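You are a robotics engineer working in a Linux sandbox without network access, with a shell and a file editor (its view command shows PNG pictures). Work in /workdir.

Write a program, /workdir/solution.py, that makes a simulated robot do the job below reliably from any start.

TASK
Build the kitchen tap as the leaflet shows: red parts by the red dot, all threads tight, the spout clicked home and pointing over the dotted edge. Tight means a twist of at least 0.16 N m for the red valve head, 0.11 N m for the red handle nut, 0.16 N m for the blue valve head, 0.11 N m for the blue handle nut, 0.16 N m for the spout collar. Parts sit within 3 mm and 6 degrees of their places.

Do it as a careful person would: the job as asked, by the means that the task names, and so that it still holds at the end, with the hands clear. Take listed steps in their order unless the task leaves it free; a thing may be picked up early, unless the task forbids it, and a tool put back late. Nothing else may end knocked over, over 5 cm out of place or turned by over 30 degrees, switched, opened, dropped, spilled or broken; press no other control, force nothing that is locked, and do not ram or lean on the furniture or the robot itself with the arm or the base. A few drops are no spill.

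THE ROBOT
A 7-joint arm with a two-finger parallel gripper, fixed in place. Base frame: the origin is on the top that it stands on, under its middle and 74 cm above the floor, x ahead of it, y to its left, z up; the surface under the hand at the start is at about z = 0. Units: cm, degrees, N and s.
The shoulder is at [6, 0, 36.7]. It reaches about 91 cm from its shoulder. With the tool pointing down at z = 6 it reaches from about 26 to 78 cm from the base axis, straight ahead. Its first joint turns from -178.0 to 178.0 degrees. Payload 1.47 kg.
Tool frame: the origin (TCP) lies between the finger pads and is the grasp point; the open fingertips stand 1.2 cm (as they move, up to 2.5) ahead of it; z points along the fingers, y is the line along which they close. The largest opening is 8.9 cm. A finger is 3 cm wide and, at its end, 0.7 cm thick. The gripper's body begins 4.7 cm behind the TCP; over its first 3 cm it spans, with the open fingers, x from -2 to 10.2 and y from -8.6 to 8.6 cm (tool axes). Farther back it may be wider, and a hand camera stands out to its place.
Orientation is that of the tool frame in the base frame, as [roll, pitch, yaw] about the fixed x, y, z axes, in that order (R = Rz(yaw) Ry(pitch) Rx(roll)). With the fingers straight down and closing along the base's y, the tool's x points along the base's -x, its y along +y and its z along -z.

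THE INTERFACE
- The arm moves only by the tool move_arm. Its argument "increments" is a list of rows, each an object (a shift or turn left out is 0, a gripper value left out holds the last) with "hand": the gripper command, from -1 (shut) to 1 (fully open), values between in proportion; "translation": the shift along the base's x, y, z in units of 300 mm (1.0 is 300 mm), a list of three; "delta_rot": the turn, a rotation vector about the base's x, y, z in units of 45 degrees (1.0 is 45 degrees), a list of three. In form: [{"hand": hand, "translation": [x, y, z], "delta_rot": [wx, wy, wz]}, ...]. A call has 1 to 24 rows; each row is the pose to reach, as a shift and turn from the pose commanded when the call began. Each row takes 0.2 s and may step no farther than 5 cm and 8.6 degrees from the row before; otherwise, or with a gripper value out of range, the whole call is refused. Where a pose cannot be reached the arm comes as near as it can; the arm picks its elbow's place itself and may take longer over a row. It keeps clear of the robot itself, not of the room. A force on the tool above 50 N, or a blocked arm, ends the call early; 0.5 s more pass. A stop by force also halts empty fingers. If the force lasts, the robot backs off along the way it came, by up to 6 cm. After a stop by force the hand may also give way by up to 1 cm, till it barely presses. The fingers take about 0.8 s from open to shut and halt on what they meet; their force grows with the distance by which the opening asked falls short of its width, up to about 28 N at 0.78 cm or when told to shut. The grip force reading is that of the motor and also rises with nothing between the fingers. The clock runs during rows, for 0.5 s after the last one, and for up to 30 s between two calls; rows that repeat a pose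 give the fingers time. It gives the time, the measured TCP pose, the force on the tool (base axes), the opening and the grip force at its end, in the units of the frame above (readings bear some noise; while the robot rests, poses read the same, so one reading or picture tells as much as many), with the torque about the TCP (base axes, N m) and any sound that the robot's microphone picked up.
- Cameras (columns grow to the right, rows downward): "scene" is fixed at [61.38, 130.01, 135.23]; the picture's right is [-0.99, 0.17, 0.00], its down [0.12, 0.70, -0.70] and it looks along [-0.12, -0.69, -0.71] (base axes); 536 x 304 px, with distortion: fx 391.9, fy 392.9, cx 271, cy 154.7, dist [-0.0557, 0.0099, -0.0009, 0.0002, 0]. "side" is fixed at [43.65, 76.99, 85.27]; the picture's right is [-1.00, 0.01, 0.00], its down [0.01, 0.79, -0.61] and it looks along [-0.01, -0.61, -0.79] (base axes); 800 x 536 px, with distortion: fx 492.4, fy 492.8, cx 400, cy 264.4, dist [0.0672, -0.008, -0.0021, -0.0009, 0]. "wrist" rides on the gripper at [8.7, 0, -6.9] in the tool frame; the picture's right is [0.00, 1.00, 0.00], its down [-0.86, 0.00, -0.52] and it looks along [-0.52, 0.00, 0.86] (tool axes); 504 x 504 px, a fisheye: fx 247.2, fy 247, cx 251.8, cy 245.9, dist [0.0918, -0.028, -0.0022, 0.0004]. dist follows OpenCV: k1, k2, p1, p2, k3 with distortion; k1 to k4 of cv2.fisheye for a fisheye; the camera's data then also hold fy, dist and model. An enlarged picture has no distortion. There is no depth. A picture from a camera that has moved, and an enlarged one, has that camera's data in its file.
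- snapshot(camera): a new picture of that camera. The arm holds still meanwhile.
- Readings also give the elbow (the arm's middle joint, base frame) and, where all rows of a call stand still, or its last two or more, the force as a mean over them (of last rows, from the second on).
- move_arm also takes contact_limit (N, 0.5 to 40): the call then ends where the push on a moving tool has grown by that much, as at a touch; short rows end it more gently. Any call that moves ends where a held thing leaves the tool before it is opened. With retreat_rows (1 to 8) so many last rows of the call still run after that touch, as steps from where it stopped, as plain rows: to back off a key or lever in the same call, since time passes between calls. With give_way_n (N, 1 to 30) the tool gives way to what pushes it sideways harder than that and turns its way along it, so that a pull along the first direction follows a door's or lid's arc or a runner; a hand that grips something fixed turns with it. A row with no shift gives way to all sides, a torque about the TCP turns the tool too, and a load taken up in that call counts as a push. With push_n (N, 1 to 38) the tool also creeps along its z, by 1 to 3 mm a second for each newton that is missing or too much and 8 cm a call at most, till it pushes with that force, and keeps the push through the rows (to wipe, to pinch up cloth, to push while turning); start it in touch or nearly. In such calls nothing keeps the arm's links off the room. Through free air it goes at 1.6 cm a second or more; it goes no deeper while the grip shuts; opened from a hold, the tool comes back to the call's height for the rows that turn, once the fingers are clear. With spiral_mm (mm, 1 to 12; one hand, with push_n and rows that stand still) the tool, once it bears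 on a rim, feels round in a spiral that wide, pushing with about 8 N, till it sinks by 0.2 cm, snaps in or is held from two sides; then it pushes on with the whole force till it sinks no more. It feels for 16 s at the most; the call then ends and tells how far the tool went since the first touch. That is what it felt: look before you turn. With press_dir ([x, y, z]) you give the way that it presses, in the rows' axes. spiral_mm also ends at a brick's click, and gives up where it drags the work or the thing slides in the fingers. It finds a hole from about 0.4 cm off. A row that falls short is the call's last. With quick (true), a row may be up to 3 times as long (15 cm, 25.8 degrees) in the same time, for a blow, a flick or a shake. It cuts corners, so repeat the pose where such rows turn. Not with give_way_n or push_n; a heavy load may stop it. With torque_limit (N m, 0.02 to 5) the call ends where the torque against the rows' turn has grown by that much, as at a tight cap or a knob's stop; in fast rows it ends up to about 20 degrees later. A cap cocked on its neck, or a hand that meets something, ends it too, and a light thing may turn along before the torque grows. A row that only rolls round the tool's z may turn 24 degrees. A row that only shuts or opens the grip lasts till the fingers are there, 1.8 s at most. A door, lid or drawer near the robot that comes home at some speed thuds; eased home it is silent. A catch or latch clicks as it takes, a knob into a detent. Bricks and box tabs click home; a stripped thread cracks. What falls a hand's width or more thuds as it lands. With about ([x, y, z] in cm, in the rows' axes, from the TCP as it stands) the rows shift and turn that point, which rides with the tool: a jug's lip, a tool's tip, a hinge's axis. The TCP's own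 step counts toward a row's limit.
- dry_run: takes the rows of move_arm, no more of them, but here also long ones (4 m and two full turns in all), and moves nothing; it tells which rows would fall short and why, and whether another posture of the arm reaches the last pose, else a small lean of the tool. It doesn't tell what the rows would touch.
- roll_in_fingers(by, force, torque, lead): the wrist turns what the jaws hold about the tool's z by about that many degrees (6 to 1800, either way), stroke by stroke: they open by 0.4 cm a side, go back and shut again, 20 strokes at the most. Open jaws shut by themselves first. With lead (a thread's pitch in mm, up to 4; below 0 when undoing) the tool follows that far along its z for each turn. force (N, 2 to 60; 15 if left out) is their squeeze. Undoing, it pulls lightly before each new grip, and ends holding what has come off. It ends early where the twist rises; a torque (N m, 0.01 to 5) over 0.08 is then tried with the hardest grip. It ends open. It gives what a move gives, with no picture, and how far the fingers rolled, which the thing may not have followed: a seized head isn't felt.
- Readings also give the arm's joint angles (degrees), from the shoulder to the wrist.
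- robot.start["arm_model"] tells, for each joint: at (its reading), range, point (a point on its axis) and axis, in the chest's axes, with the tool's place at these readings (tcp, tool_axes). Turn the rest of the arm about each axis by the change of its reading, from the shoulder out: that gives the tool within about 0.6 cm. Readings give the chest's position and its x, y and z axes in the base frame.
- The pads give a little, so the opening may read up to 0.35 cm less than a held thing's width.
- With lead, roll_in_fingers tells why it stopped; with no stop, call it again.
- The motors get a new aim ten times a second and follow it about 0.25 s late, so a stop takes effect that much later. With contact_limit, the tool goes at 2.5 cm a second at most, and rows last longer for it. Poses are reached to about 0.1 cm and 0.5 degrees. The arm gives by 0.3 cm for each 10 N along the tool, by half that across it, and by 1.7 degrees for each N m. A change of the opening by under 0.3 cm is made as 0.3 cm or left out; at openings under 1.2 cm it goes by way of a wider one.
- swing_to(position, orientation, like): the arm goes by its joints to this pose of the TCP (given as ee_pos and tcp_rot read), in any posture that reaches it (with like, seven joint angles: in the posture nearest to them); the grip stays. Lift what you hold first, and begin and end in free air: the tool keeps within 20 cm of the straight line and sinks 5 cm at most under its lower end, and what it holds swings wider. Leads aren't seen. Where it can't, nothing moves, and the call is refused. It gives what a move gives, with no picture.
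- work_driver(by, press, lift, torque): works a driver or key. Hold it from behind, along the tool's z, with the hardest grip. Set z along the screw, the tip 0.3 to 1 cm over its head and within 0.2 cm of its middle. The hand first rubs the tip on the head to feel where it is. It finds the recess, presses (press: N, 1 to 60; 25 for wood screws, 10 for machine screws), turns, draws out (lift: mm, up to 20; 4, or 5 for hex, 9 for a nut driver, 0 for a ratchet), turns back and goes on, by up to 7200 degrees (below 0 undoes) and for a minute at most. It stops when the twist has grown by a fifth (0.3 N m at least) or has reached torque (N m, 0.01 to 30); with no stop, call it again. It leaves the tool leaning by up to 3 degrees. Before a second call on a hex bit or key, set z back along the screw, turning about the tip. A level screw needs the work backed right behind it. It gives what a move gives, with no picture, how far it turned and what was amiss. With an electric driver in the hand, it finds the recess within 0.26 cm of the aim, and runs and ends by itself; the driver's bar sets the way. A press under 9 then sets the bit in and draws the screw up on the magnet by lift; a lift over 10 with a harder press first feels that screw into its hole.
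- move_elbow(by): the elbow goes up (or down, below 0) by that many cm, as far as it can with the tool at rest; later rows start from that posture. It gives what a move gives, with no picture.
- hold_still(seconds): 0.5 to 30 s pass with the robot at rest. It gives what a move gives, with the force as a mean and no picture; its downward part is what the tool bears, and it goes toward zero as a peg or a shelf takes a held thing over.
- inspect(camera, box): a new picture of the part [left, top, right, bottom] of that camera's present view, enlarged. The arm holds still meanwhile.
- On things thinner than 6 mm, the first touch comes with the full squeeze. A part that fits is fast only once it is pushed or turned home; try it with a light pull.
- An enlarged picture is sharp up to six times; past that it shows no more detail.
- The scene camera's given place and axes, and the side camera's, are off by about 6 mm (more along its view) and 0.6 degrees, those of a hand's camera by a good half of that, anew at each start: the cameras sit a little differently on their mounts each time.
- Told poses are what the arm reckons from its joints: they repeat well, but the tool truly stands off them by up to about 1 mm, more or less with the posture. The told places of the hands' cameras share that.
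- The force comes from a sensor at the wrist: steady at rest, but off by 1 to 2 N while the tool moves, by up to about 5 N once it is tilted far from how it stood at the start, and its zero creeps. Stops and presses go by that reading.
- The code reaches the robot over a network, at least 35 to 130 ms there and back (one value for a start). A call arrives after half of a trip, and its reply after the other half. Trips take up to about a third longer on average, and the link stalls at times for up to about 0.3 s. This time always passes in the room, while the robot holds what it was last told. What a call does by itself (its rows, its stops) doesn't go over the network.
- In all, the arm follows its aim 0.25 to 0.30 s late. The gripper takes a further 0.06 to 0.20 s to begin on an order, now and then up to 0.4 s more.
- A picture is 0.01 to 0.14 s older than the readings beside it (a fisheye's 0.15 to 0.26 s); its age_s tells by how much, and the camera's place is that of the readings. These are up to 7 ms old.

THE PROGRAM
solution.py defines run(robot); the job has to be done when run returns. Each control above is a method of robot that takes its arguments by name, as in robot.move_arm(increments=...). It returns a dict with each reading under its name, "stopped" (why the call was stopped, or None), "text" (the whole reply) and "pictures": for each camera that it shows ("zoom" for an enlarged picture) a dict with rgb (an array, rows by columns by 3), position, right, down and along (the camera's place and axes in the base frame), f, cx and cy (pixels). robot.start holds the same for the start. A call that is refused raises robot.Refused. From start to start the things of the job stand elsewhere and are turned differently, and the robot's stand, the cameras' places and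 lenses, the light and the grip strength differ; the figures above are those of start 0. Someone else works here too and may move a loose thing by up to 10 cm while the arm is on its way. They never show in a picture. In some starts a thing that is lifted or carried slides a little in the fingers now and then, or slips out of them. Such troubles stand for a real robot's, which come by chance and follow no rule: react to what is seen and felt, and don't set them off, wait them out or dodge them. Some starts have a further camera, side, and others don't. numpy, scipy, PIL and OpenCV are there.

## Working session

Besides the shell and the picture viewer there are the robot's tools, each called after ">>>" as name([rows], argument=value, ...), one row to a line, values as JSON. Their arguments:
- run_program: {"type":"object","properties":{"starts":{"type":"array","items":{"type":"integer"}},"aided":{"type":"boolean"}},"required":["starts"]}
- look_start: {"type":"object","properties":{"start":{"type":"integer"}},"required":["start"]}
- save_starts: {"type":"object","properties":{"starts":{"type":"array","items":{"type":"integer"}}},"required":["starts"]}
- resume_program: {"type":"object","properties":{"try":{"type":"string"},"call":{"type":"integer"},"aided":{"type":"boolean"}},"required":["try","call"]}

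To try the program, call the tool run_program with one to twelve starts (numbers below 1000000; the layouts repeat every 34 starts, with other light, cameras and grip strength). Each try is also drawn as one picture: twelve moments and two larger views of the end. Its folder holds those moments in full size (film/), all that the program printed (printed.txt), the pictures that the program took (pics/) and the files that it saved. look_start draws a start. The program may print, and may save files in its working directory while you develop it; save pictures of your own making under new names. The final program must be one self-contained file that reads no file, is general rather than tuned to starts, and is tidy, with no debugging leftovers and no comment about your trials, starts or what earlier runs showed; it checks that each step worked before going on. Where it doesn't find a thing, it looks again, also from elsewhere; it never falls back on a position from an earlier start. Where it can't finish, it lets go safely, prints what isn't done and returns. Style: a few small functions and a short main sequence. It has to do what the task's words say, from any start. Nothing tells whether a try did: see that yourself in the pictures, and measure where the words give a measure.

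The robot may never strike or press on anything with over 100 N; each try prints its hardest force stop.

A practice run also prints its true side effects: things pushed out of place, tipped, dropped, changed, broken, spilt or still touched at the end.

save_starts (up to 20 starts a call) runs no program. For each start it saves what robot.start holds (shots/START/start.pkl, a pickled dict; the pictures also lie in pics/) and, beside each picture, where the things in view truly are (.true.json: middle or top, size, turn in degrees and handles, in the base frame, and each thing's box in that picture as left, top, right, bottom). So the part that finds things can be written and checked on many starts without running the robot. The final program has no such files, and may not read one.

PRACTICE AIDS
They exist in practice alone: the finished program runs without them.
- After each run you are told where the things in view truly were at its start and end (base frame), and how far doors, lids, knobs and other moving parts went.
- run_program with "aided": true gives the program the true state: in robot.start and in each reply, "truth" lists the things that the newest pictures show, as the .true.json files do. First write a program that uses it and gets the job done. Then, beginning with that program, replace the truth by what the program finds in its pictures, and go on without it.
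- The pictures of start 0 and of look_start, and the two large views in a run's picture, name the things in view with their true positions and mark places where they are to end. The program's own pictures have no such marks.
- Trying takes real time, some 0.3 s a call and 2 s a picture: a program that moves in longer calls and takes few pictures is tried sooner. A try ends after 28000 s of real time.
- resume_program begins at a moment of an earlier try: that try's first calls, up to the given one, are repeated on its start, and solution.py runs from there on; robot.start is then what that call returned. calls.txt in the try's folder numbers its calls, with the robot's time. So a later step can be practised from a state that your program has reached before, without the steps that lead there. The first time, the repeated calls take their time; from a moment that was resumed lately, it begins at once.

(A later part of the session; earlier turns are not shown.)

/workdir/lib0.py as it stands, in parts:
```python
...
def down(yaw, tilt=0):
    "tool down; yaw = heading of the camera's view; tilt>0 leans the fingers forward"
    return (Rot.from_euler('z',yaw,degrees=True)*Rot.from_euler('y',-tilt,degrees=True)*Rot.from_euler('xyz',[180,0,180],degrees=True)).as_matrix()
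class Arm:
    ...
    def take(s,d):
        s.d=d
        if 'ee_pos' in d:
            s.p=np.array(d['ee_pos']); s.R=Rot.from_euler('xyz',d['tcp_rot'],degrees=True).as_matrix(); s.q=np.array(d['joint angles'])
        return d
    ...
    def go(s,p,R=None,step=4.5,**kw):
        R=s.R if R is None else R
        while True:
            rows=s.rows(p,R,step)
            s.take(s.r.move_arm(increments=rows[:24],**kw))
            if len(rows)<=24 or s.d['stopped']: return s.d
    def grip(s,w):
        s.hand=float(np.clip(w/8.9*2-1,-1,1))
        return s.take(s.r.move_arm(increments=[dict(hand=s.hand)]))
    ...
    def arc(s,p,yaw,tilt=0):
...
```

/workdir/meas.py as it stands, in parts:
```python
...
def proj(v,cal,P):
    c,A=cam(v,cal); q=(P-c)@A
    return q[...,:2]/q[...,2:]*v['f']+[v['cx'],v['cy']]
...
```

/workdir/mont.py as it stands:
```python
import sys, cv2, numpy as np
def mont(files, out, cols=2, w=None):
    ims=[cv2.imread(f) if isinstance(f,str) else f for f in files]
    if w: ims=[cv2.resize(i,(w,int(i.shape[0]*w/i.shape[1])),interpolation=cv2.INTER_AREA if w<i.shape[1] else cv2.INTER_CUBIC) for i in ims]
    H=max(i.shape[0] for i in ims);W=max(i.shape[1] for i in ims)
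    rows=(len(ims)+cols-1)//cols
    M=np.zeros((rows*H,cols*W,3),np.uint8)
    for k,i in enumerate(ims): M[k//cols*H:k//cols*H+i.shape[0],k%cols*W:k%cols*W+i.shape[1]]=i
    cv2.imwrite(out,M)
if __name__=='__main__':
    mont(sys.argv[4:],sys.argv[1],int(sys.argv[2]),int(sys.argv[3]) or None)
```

View /tmp/m.png

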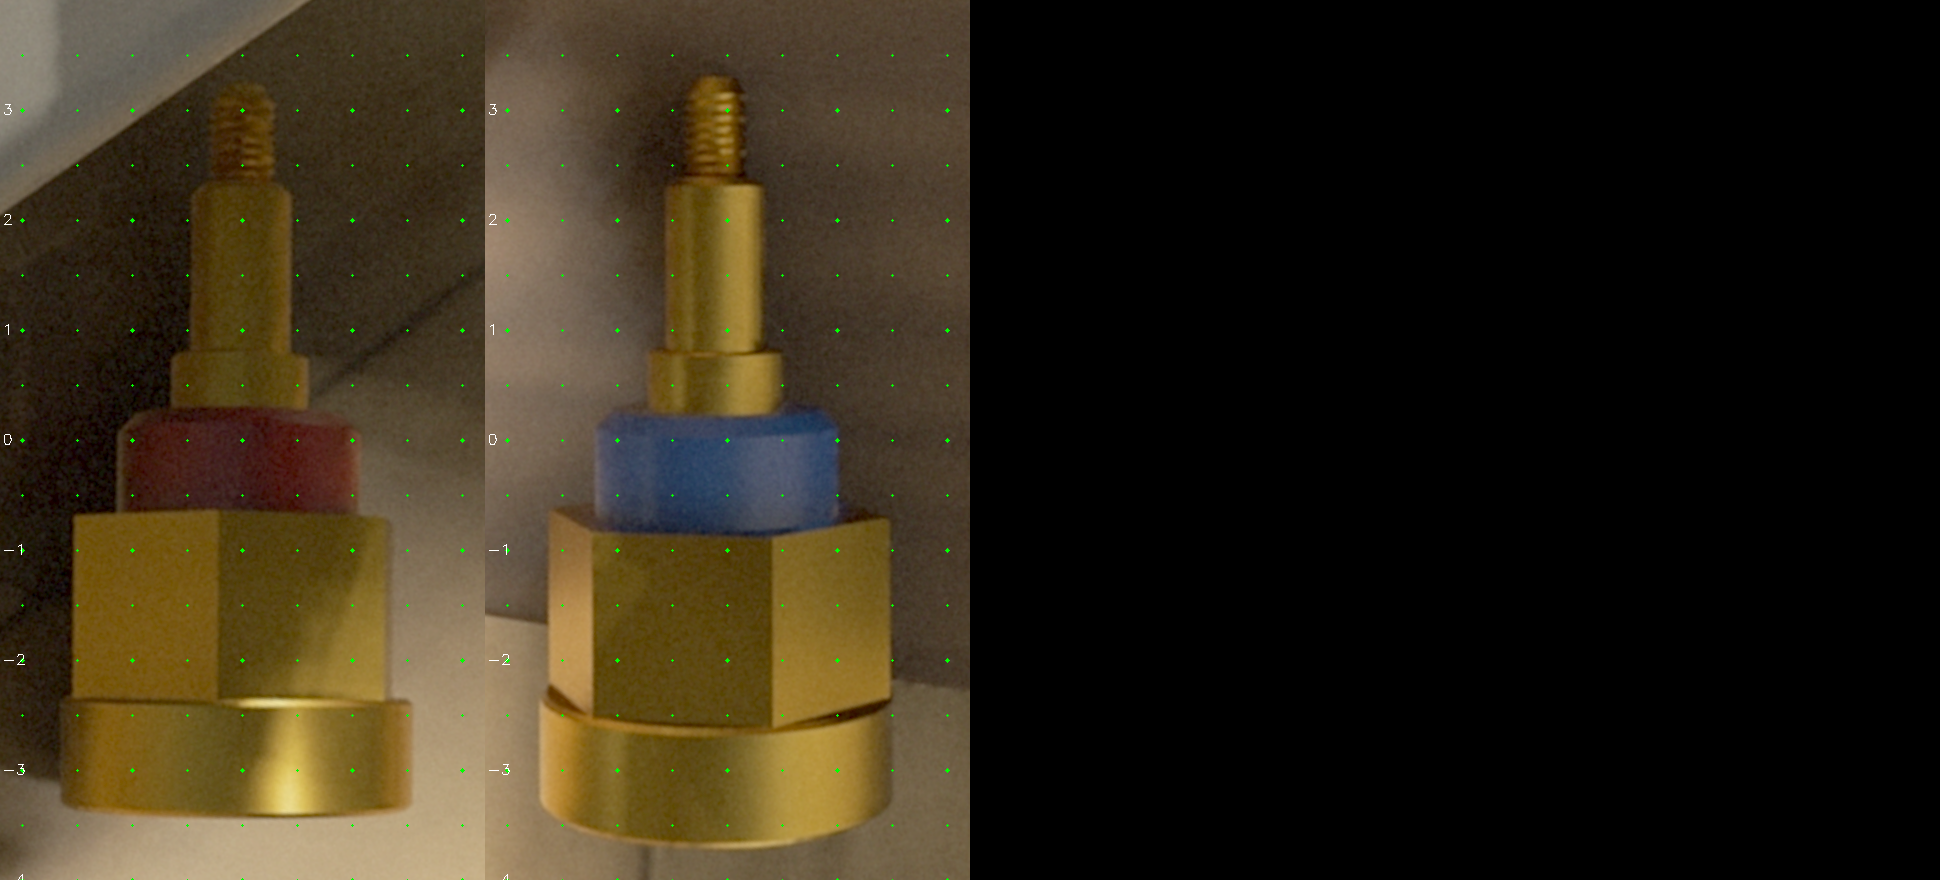

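```bash
cd /workdir
cat > /tmp/a.py <<'E'
import sys; sys.path.insert(0,'/workdir')
from meas import *
rows=[]
for s in (4,11):
    D=pickle.load(open(f'runs/006_start{s}/views.pkl','rb')); V=[v for v in D['views'] if v['name']=='tile']
    cal=np.load(f'cal{s}.npy')[:6] if s!=4 else np.zeros(6); O,U=D['O'],D['U']; W=np.array([-U[1],U[0]])
    k=14; uu,vv=np.meshgrid(np.arange(62,-62,-1/k),np.arange(-25,38,1/k))
    P=np.concatenate([O+uu[...,None]*U+vv[...,None]*W,0*uu[...,None]],2)
    best=np.full(uu.shape,1e9); M=np.zeros(uu.shape+(3,),np.uint8); cnt=np.zeros(uu.shape)
    for v in V:
        u=proj(v,cal,P).astype(np.float32); ok=(u>0).all(2)&(u<503).all(2)&((P-v['position'])@v['along']>0)
        im=cv2.remap(v['rgb'][...,::-1].copy(),u[...,0],u[...,1],cv2.INTER_CUBIC)
        d=np.linalg.norm(P-v['position'],axis=2)/v['f']; m=ok&(d<best); M[m]=im[m]; best[m]=d[m]; cnt+=ok
    print(s,[int(v['f']) for v in V],np.percentile(cnt,[5,25,50,75]))
    rows.append(M)
mont(rows,'/tmp/m.png',1)
E
python3 /tmp/a.py
```

```text
4 [618, 692, 360, 447, 680, 521, 626, 404, 246, 588, 512, 691, 366, 490, 418, 647, 466, 690, 384, 451, 616, 599] [2. 4. 5. 7.]
11 [525, 451, 649, 264, 471, 433, 647, 481, 705, 392, 437, 543, 678, 408, 251, 526, 617, 697, 388, 235, 540, 624] [2. 3. 5. 6.]
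```

View /tmp/m.png

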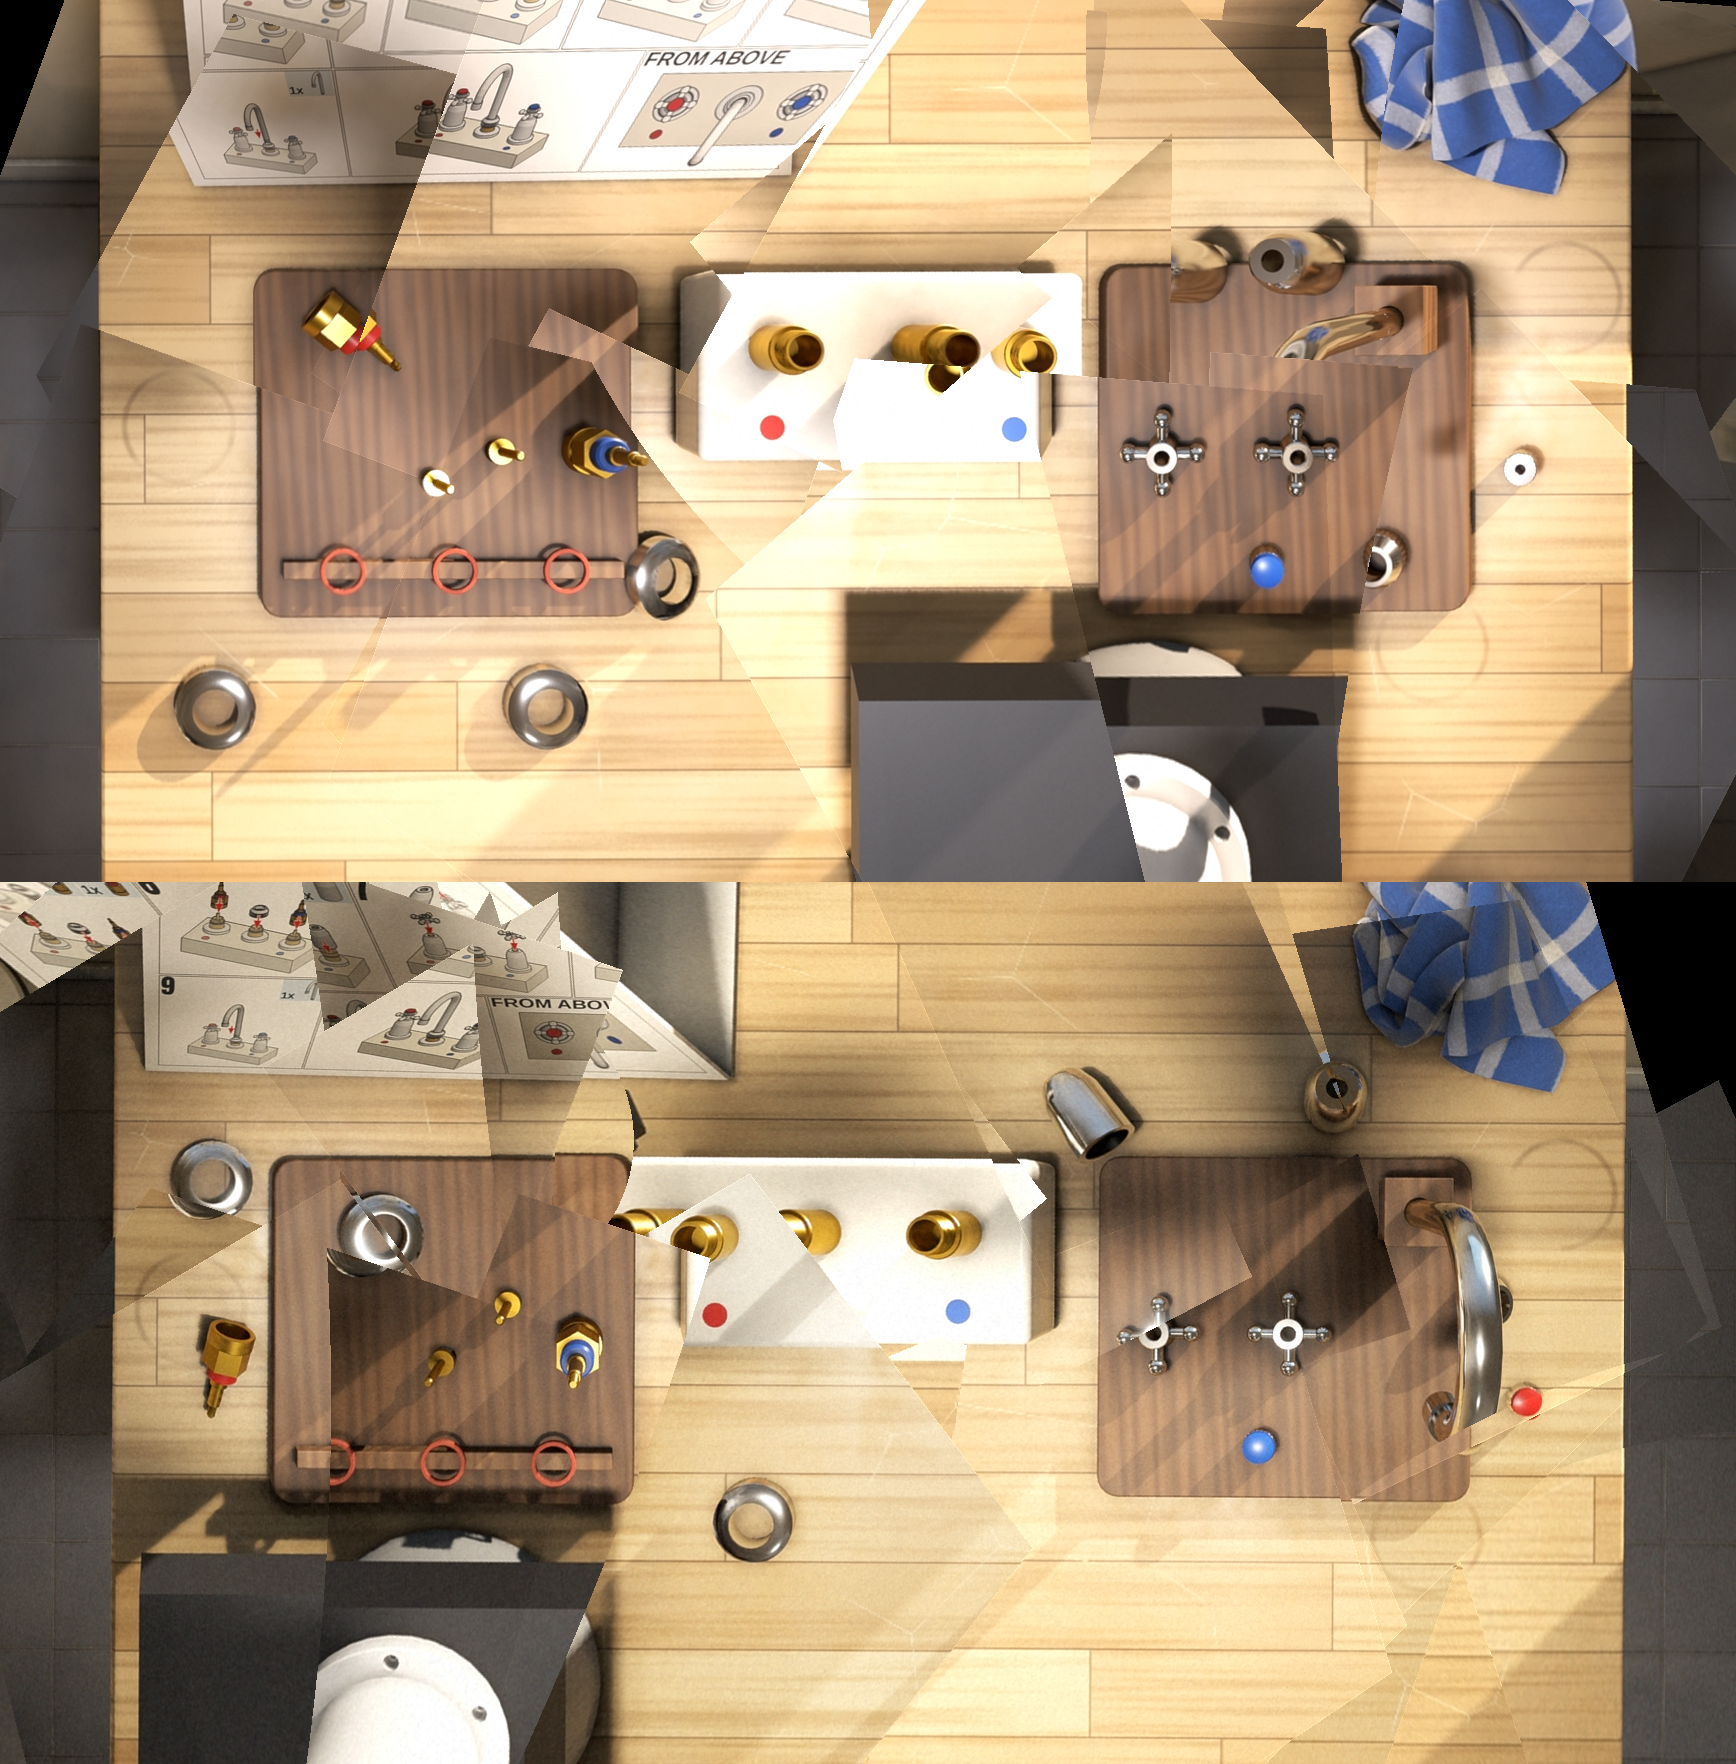

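```bash
cd /workdir; cat > solution.py <<'E'
import sys,os,time,pickle,re
sys.path.insert(0,'/workdir')
from lib0 import *
def run(robot):
    a=Arm(robot); log=open('log.txt','w'); out=[]
    def P(*x): print(*x,file=log,flush=True)
    def side(name,p,rad):
        c=robot.start['pictures']['side']; q=np.array([c['right'],c['down'],c['along']])@(np.array(p)-c['position'])
        u=q[:2]/q[2]*c['f']+[c['cx'],c['cy']]; h=rad/q[2]*c['f']
        z=robot.inspect(camera='side',box=[int(u[0]-h*1.5),int(u[1]-h),int(u[0]+h*1.5),int(u[1]+h)])['pictures']['zoom']; z.update(name=name,p=a.p,R=a.R,w=a.d['opening']); out.append(z)
    a.arc([33,33,30],225); a.arc([33,33,6],225)
    for k in range(4): a.take(robot.hold_still(seconds=.5)); P('settle',a.p,a.d['tcp_rot'])
    for d in (.02,.02,.05,-.02,-.05,.1):
        a.go(a.p+[d,d,0]); P('trim',d,a.p); a.take(robot.hold_still(seconds=1)); P('   ',a.p)
    for w in (8.9,7,5.6,4.3,3,1.5,0):
        a.grip(w); a.go([33,33,3.3],down(225)); a.take(robot.hold_still(seconds=.5)); t=a.d['clock']
        d=a.go([33,33,.5],step=.15,contact_limit=3); P(w,d['opening'],d['stopped'],a.p,d['force'],d['clock']-t); d=a.take(robot.hold_still(seconds=.5)); P('   ',a.p,d['force'])
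        a.go(a.p+[0,0,2])
    P(d['text'])
    for w,y,t in ((8.9,180,0),(8.9,270,0),(8.9,270,-45),(3,180,-45),(8.9,180,-45),(3,270,-45)):
        a.grip(w); a.arc([33,33,12],y,t); a.take(robot.hold_still(seconds=.5)); side('g',a.p-a.R[:,2]*9,17)
    pickle.dump(out,open('views.pkl','wb'))
E
```

```text
(no output)
```

>>> run_program(starts=[0])

```text
start 0: the program ran to its end; ended at 111 s after 85 calls; force stops 0; side effects: none; picture: runs/007_start0/film.png
truly, at the start (base frame, cm): chrome rosette middle [41.8, 43.0, 0.6], turned 83.0 degrees; fibre gasket middle [52.5, 28.4, 2.2], turned -135.0 degrees; chrome rosette middle [26.9, 21.2, 0.6], turned 96.0 degrees; fibre gasket middle [47.2, 23.1, 2.2], turned -135.0 degrees; chrome rosette middle [50.9, 4.5, 1.8], turned 82.0 degrees; fibre gasket middle [41.9, 17.8, 2.2], turned -135.0 degrees; valve plunger middle [53.5, 12.5, 3.1], turned -144.0 degrees; chrome shroud middle [34.0, -25.3, 2.8], turned -157.0 degrees; cross handle middle [16.8, -18.5, 2.0], turned -135.0 degrees; valve plunger middle [51.9, 20.2, 3.1], turned -166.0 degrees; chrome shroud middle [10.2, -43.6, 3.3], turned 42.0 degrees; cross handle middle [10.5, -24.9, 2.0], turned -135.0 degrees; red valve head middle [35.0, 4.5, 1.3], turned -82.0 degrees; red handle nut middle [28.6, -2.1, 0.8], turned -2.0 degrees; blue valve head middle [43.6, 12.4, 2.3], turned 52.0 degrees; blue handle nut middle [6.4, -18.0, 2.0], turned -135.0 degrees
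truly, at the end (base frame, cm): chrome rosette middle [41.8, 43.0, 0.6], turned 83.0 degrees; fibre gasket middle [52.5, 28.4, 2.2], turned -135.0 degrees; chrome rosette middle [26.9, 21.2, 0.6], turned 96.0 degrees; fibre gasket middle [47.2, 23.1, 2.2], turned -135.0 degrees; chrome rosette middle [50.9, 4.5, 1.8], turned 82.0 degrees; fibre gasket middle [41.9, 17.8, 2.2], turned -135.0 degrees; valve plunger middle [53.5, 12.5, 3.1], turned -144.0 degrees; chrome shroud middle [34.0, -25.3, 2.8], turned -157.0 degrees; cross handle middle [16.8, -18.5, 2.0], turned -135.0 degrees; valve plunger middle [51.9, 20.2, 3.1], turned -166.0 degrees; chrome shroud middle [10.2, -43.6, 3.3], turned 42.0 degrees; cross handle middle [10.5, -24.9, 2.0], turned -135.0 degrees; red valve head middle [35.0, 4.5, 1.3], turned -82.0 degrees; red handle nut middle [28.6, -2.1, 0.8], turned -2.0 degrees; blue valve head middle [43.6, 12.4, 2.3], turned 52.0 degrees; spout collar middle [22.9, -36.2, 1.0], turned 36.0 degrees
```

```bash
cd /workdir; cut -c1-220 runs/007_start0/log.txt | head -36; cat > /tmp/a.py <<'E'
import sys; sys.path.insert(0,'/workdir')
from meas import *
V=pickle.load(open('runs/007_start0/views.pkl','rb'));ims=[]
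for v in V:
    im=(255*(v['rgb'][...,::-1]/255.)**.7).astype(np.uint8).copy(); R=v['R']; k=0 if abs(R[0,0])>.5 else 1
    for a in range(-12,13,2):
        for z in range(-26,3,2):
            t=np.zeros(3);t[k]=a;t[2]=z
            u=proj(v,np.zeros(6),v['p']+R@t); cv2.circle(im,tuple(int(x) for x in u),3 if a%10==0 and z%10==0 else 1,(0,255,0) if a>=0 else (255,0,255),-1)
    ims.append(im[:,100:700])
mont(ims,'/tmp/m.png',3)
E
python3 /tmp/a.py
```

```text
settle [32.97 32.94  5.99] [-179.9, -0.2, 45.2]
settle [32.97 32.94  5.99] [-179.9, -0.2, 45.2]
settle [32.97 32.93  5.98] [-179.9, -0.2, 45.2]
settle [32.97 32.94  5.99] [-179.9, -0.2, 45.2]
trim 0.02 [32.97 32.94  5.99]
    [32.97 32.94  5.99]
trim 0.02 [32.98 33.04  5.98]
    [32.98 33.04  5.98]
trim 0.05 [32.98 33.03  5.98]
    [32.98 33.03  5.98]
trim -0.02 [32.98 33.03  5.98]
    [32.98 33.03  5.98]
trim -0.05 [32.98 33.03  5.98]
    [32.98 33.03  5.98]
trim 0.1 [33.14 33.12  5.97]
    [33.13 33.12  5.97]
8.9 8.87 stopped in row 16: the force on the tool changed by as much as was asked; the commanded pose now lies on the row's line, as far along as the tool got [33.   32.97  1.26] [-0.1, -0.4, 0.1] 3.799999999999997
    [33.   32.98  1.26] [0.0, -0.1, -0.2]
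7 6.99 stopped in row 12: the force on the tool changed by as much as was asked; the commanded pose now lies on the row's line, as far along as the tool got [33.07 33.03  1.88] [0.0, 0.0, 0.1] 3.0
    [33.07 33.04  1.88] [0.1, 0.1, 0.1]
5.6 5.6 stopped in row 9: the force on the tool changed by as much as was asked; the commanded pose now lies on the row's line, as far along as the tool got [32.97 33.05  2.22] [-0.3, 0.2, -0.3] 2.5
    [32.98 33.04  2.22] [-0.1, 0.0, -0.2]
4.3 4.29 stopped in row 9: the force on the tool changed by as much as was asked; the commanded pose now lies on the row's line, as far along as the tool got [32.99 33.01  2.41] [0.1, -0.4, 0.2] 2.299999999999997
    [32.99 33.01  2.41] [-0.2, -0.3, 0.4]
3 2.99 stopped in row 7: the force on the tool changed by as much as was asked; the commanded pose now lies on the row's line, as far along as the tool got [33.02 33.05  2.51] [0.1, 0.2, 0.1] 2.0999999999999943
    [33.01 33.04  2.51] [-0.1, 0.0, 0.1]
1.5 1.48 stopped in row 7: the force on the tool changed by as much as was asked; the commanded pose now lies on the row's line, as far along as the tool got [33.02 33.03  2.54] [-0.2, -0.1, -0.5] 2.0
    [33.03 33.02  2.54] [-0.2, -0.2, -0.4]
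0 0.0 stopped in row 8: the force on the tool changed by as much as was asked; the commanded pose now lies on the row's line, as far along as the tool got [33.07 33.08  2.45] [-0.3, 0.0, 0.7] 2.0999999999999943
    [33.07 33.08  2.45] [-0.2, -0.2, -0.3]
clock: 79.4
ee_pos: [33.07, 33.08, 2.45]
tcp_rot: [-180.0, 0.0, 45.0]
force: [-0.2, -0.2, -0.3]
mean force: [-0.17, 0.1, -0.05]
torque: [0.02, -0.02, 0.01]
```

View /tmp/m.png

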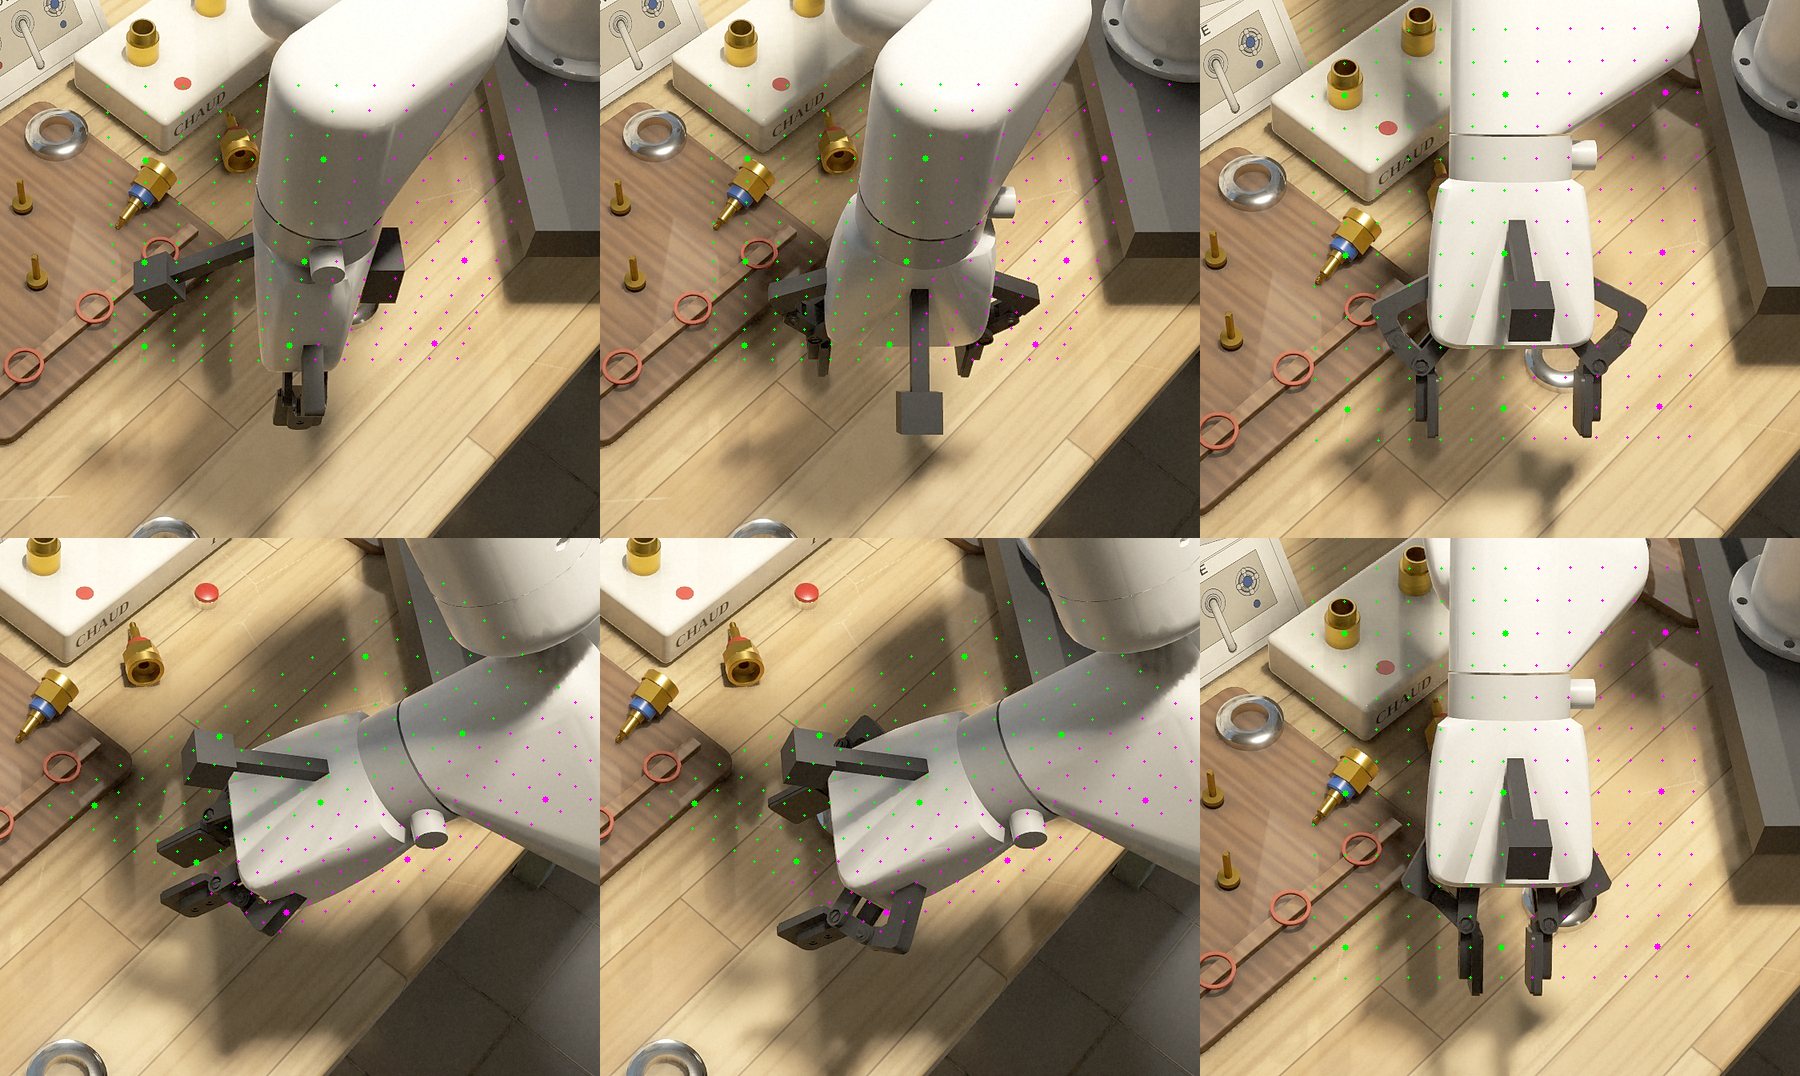

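```bash
cd /workdir
cp runs/006_start0/solution.py solution.py
```

```text
(no output)
```

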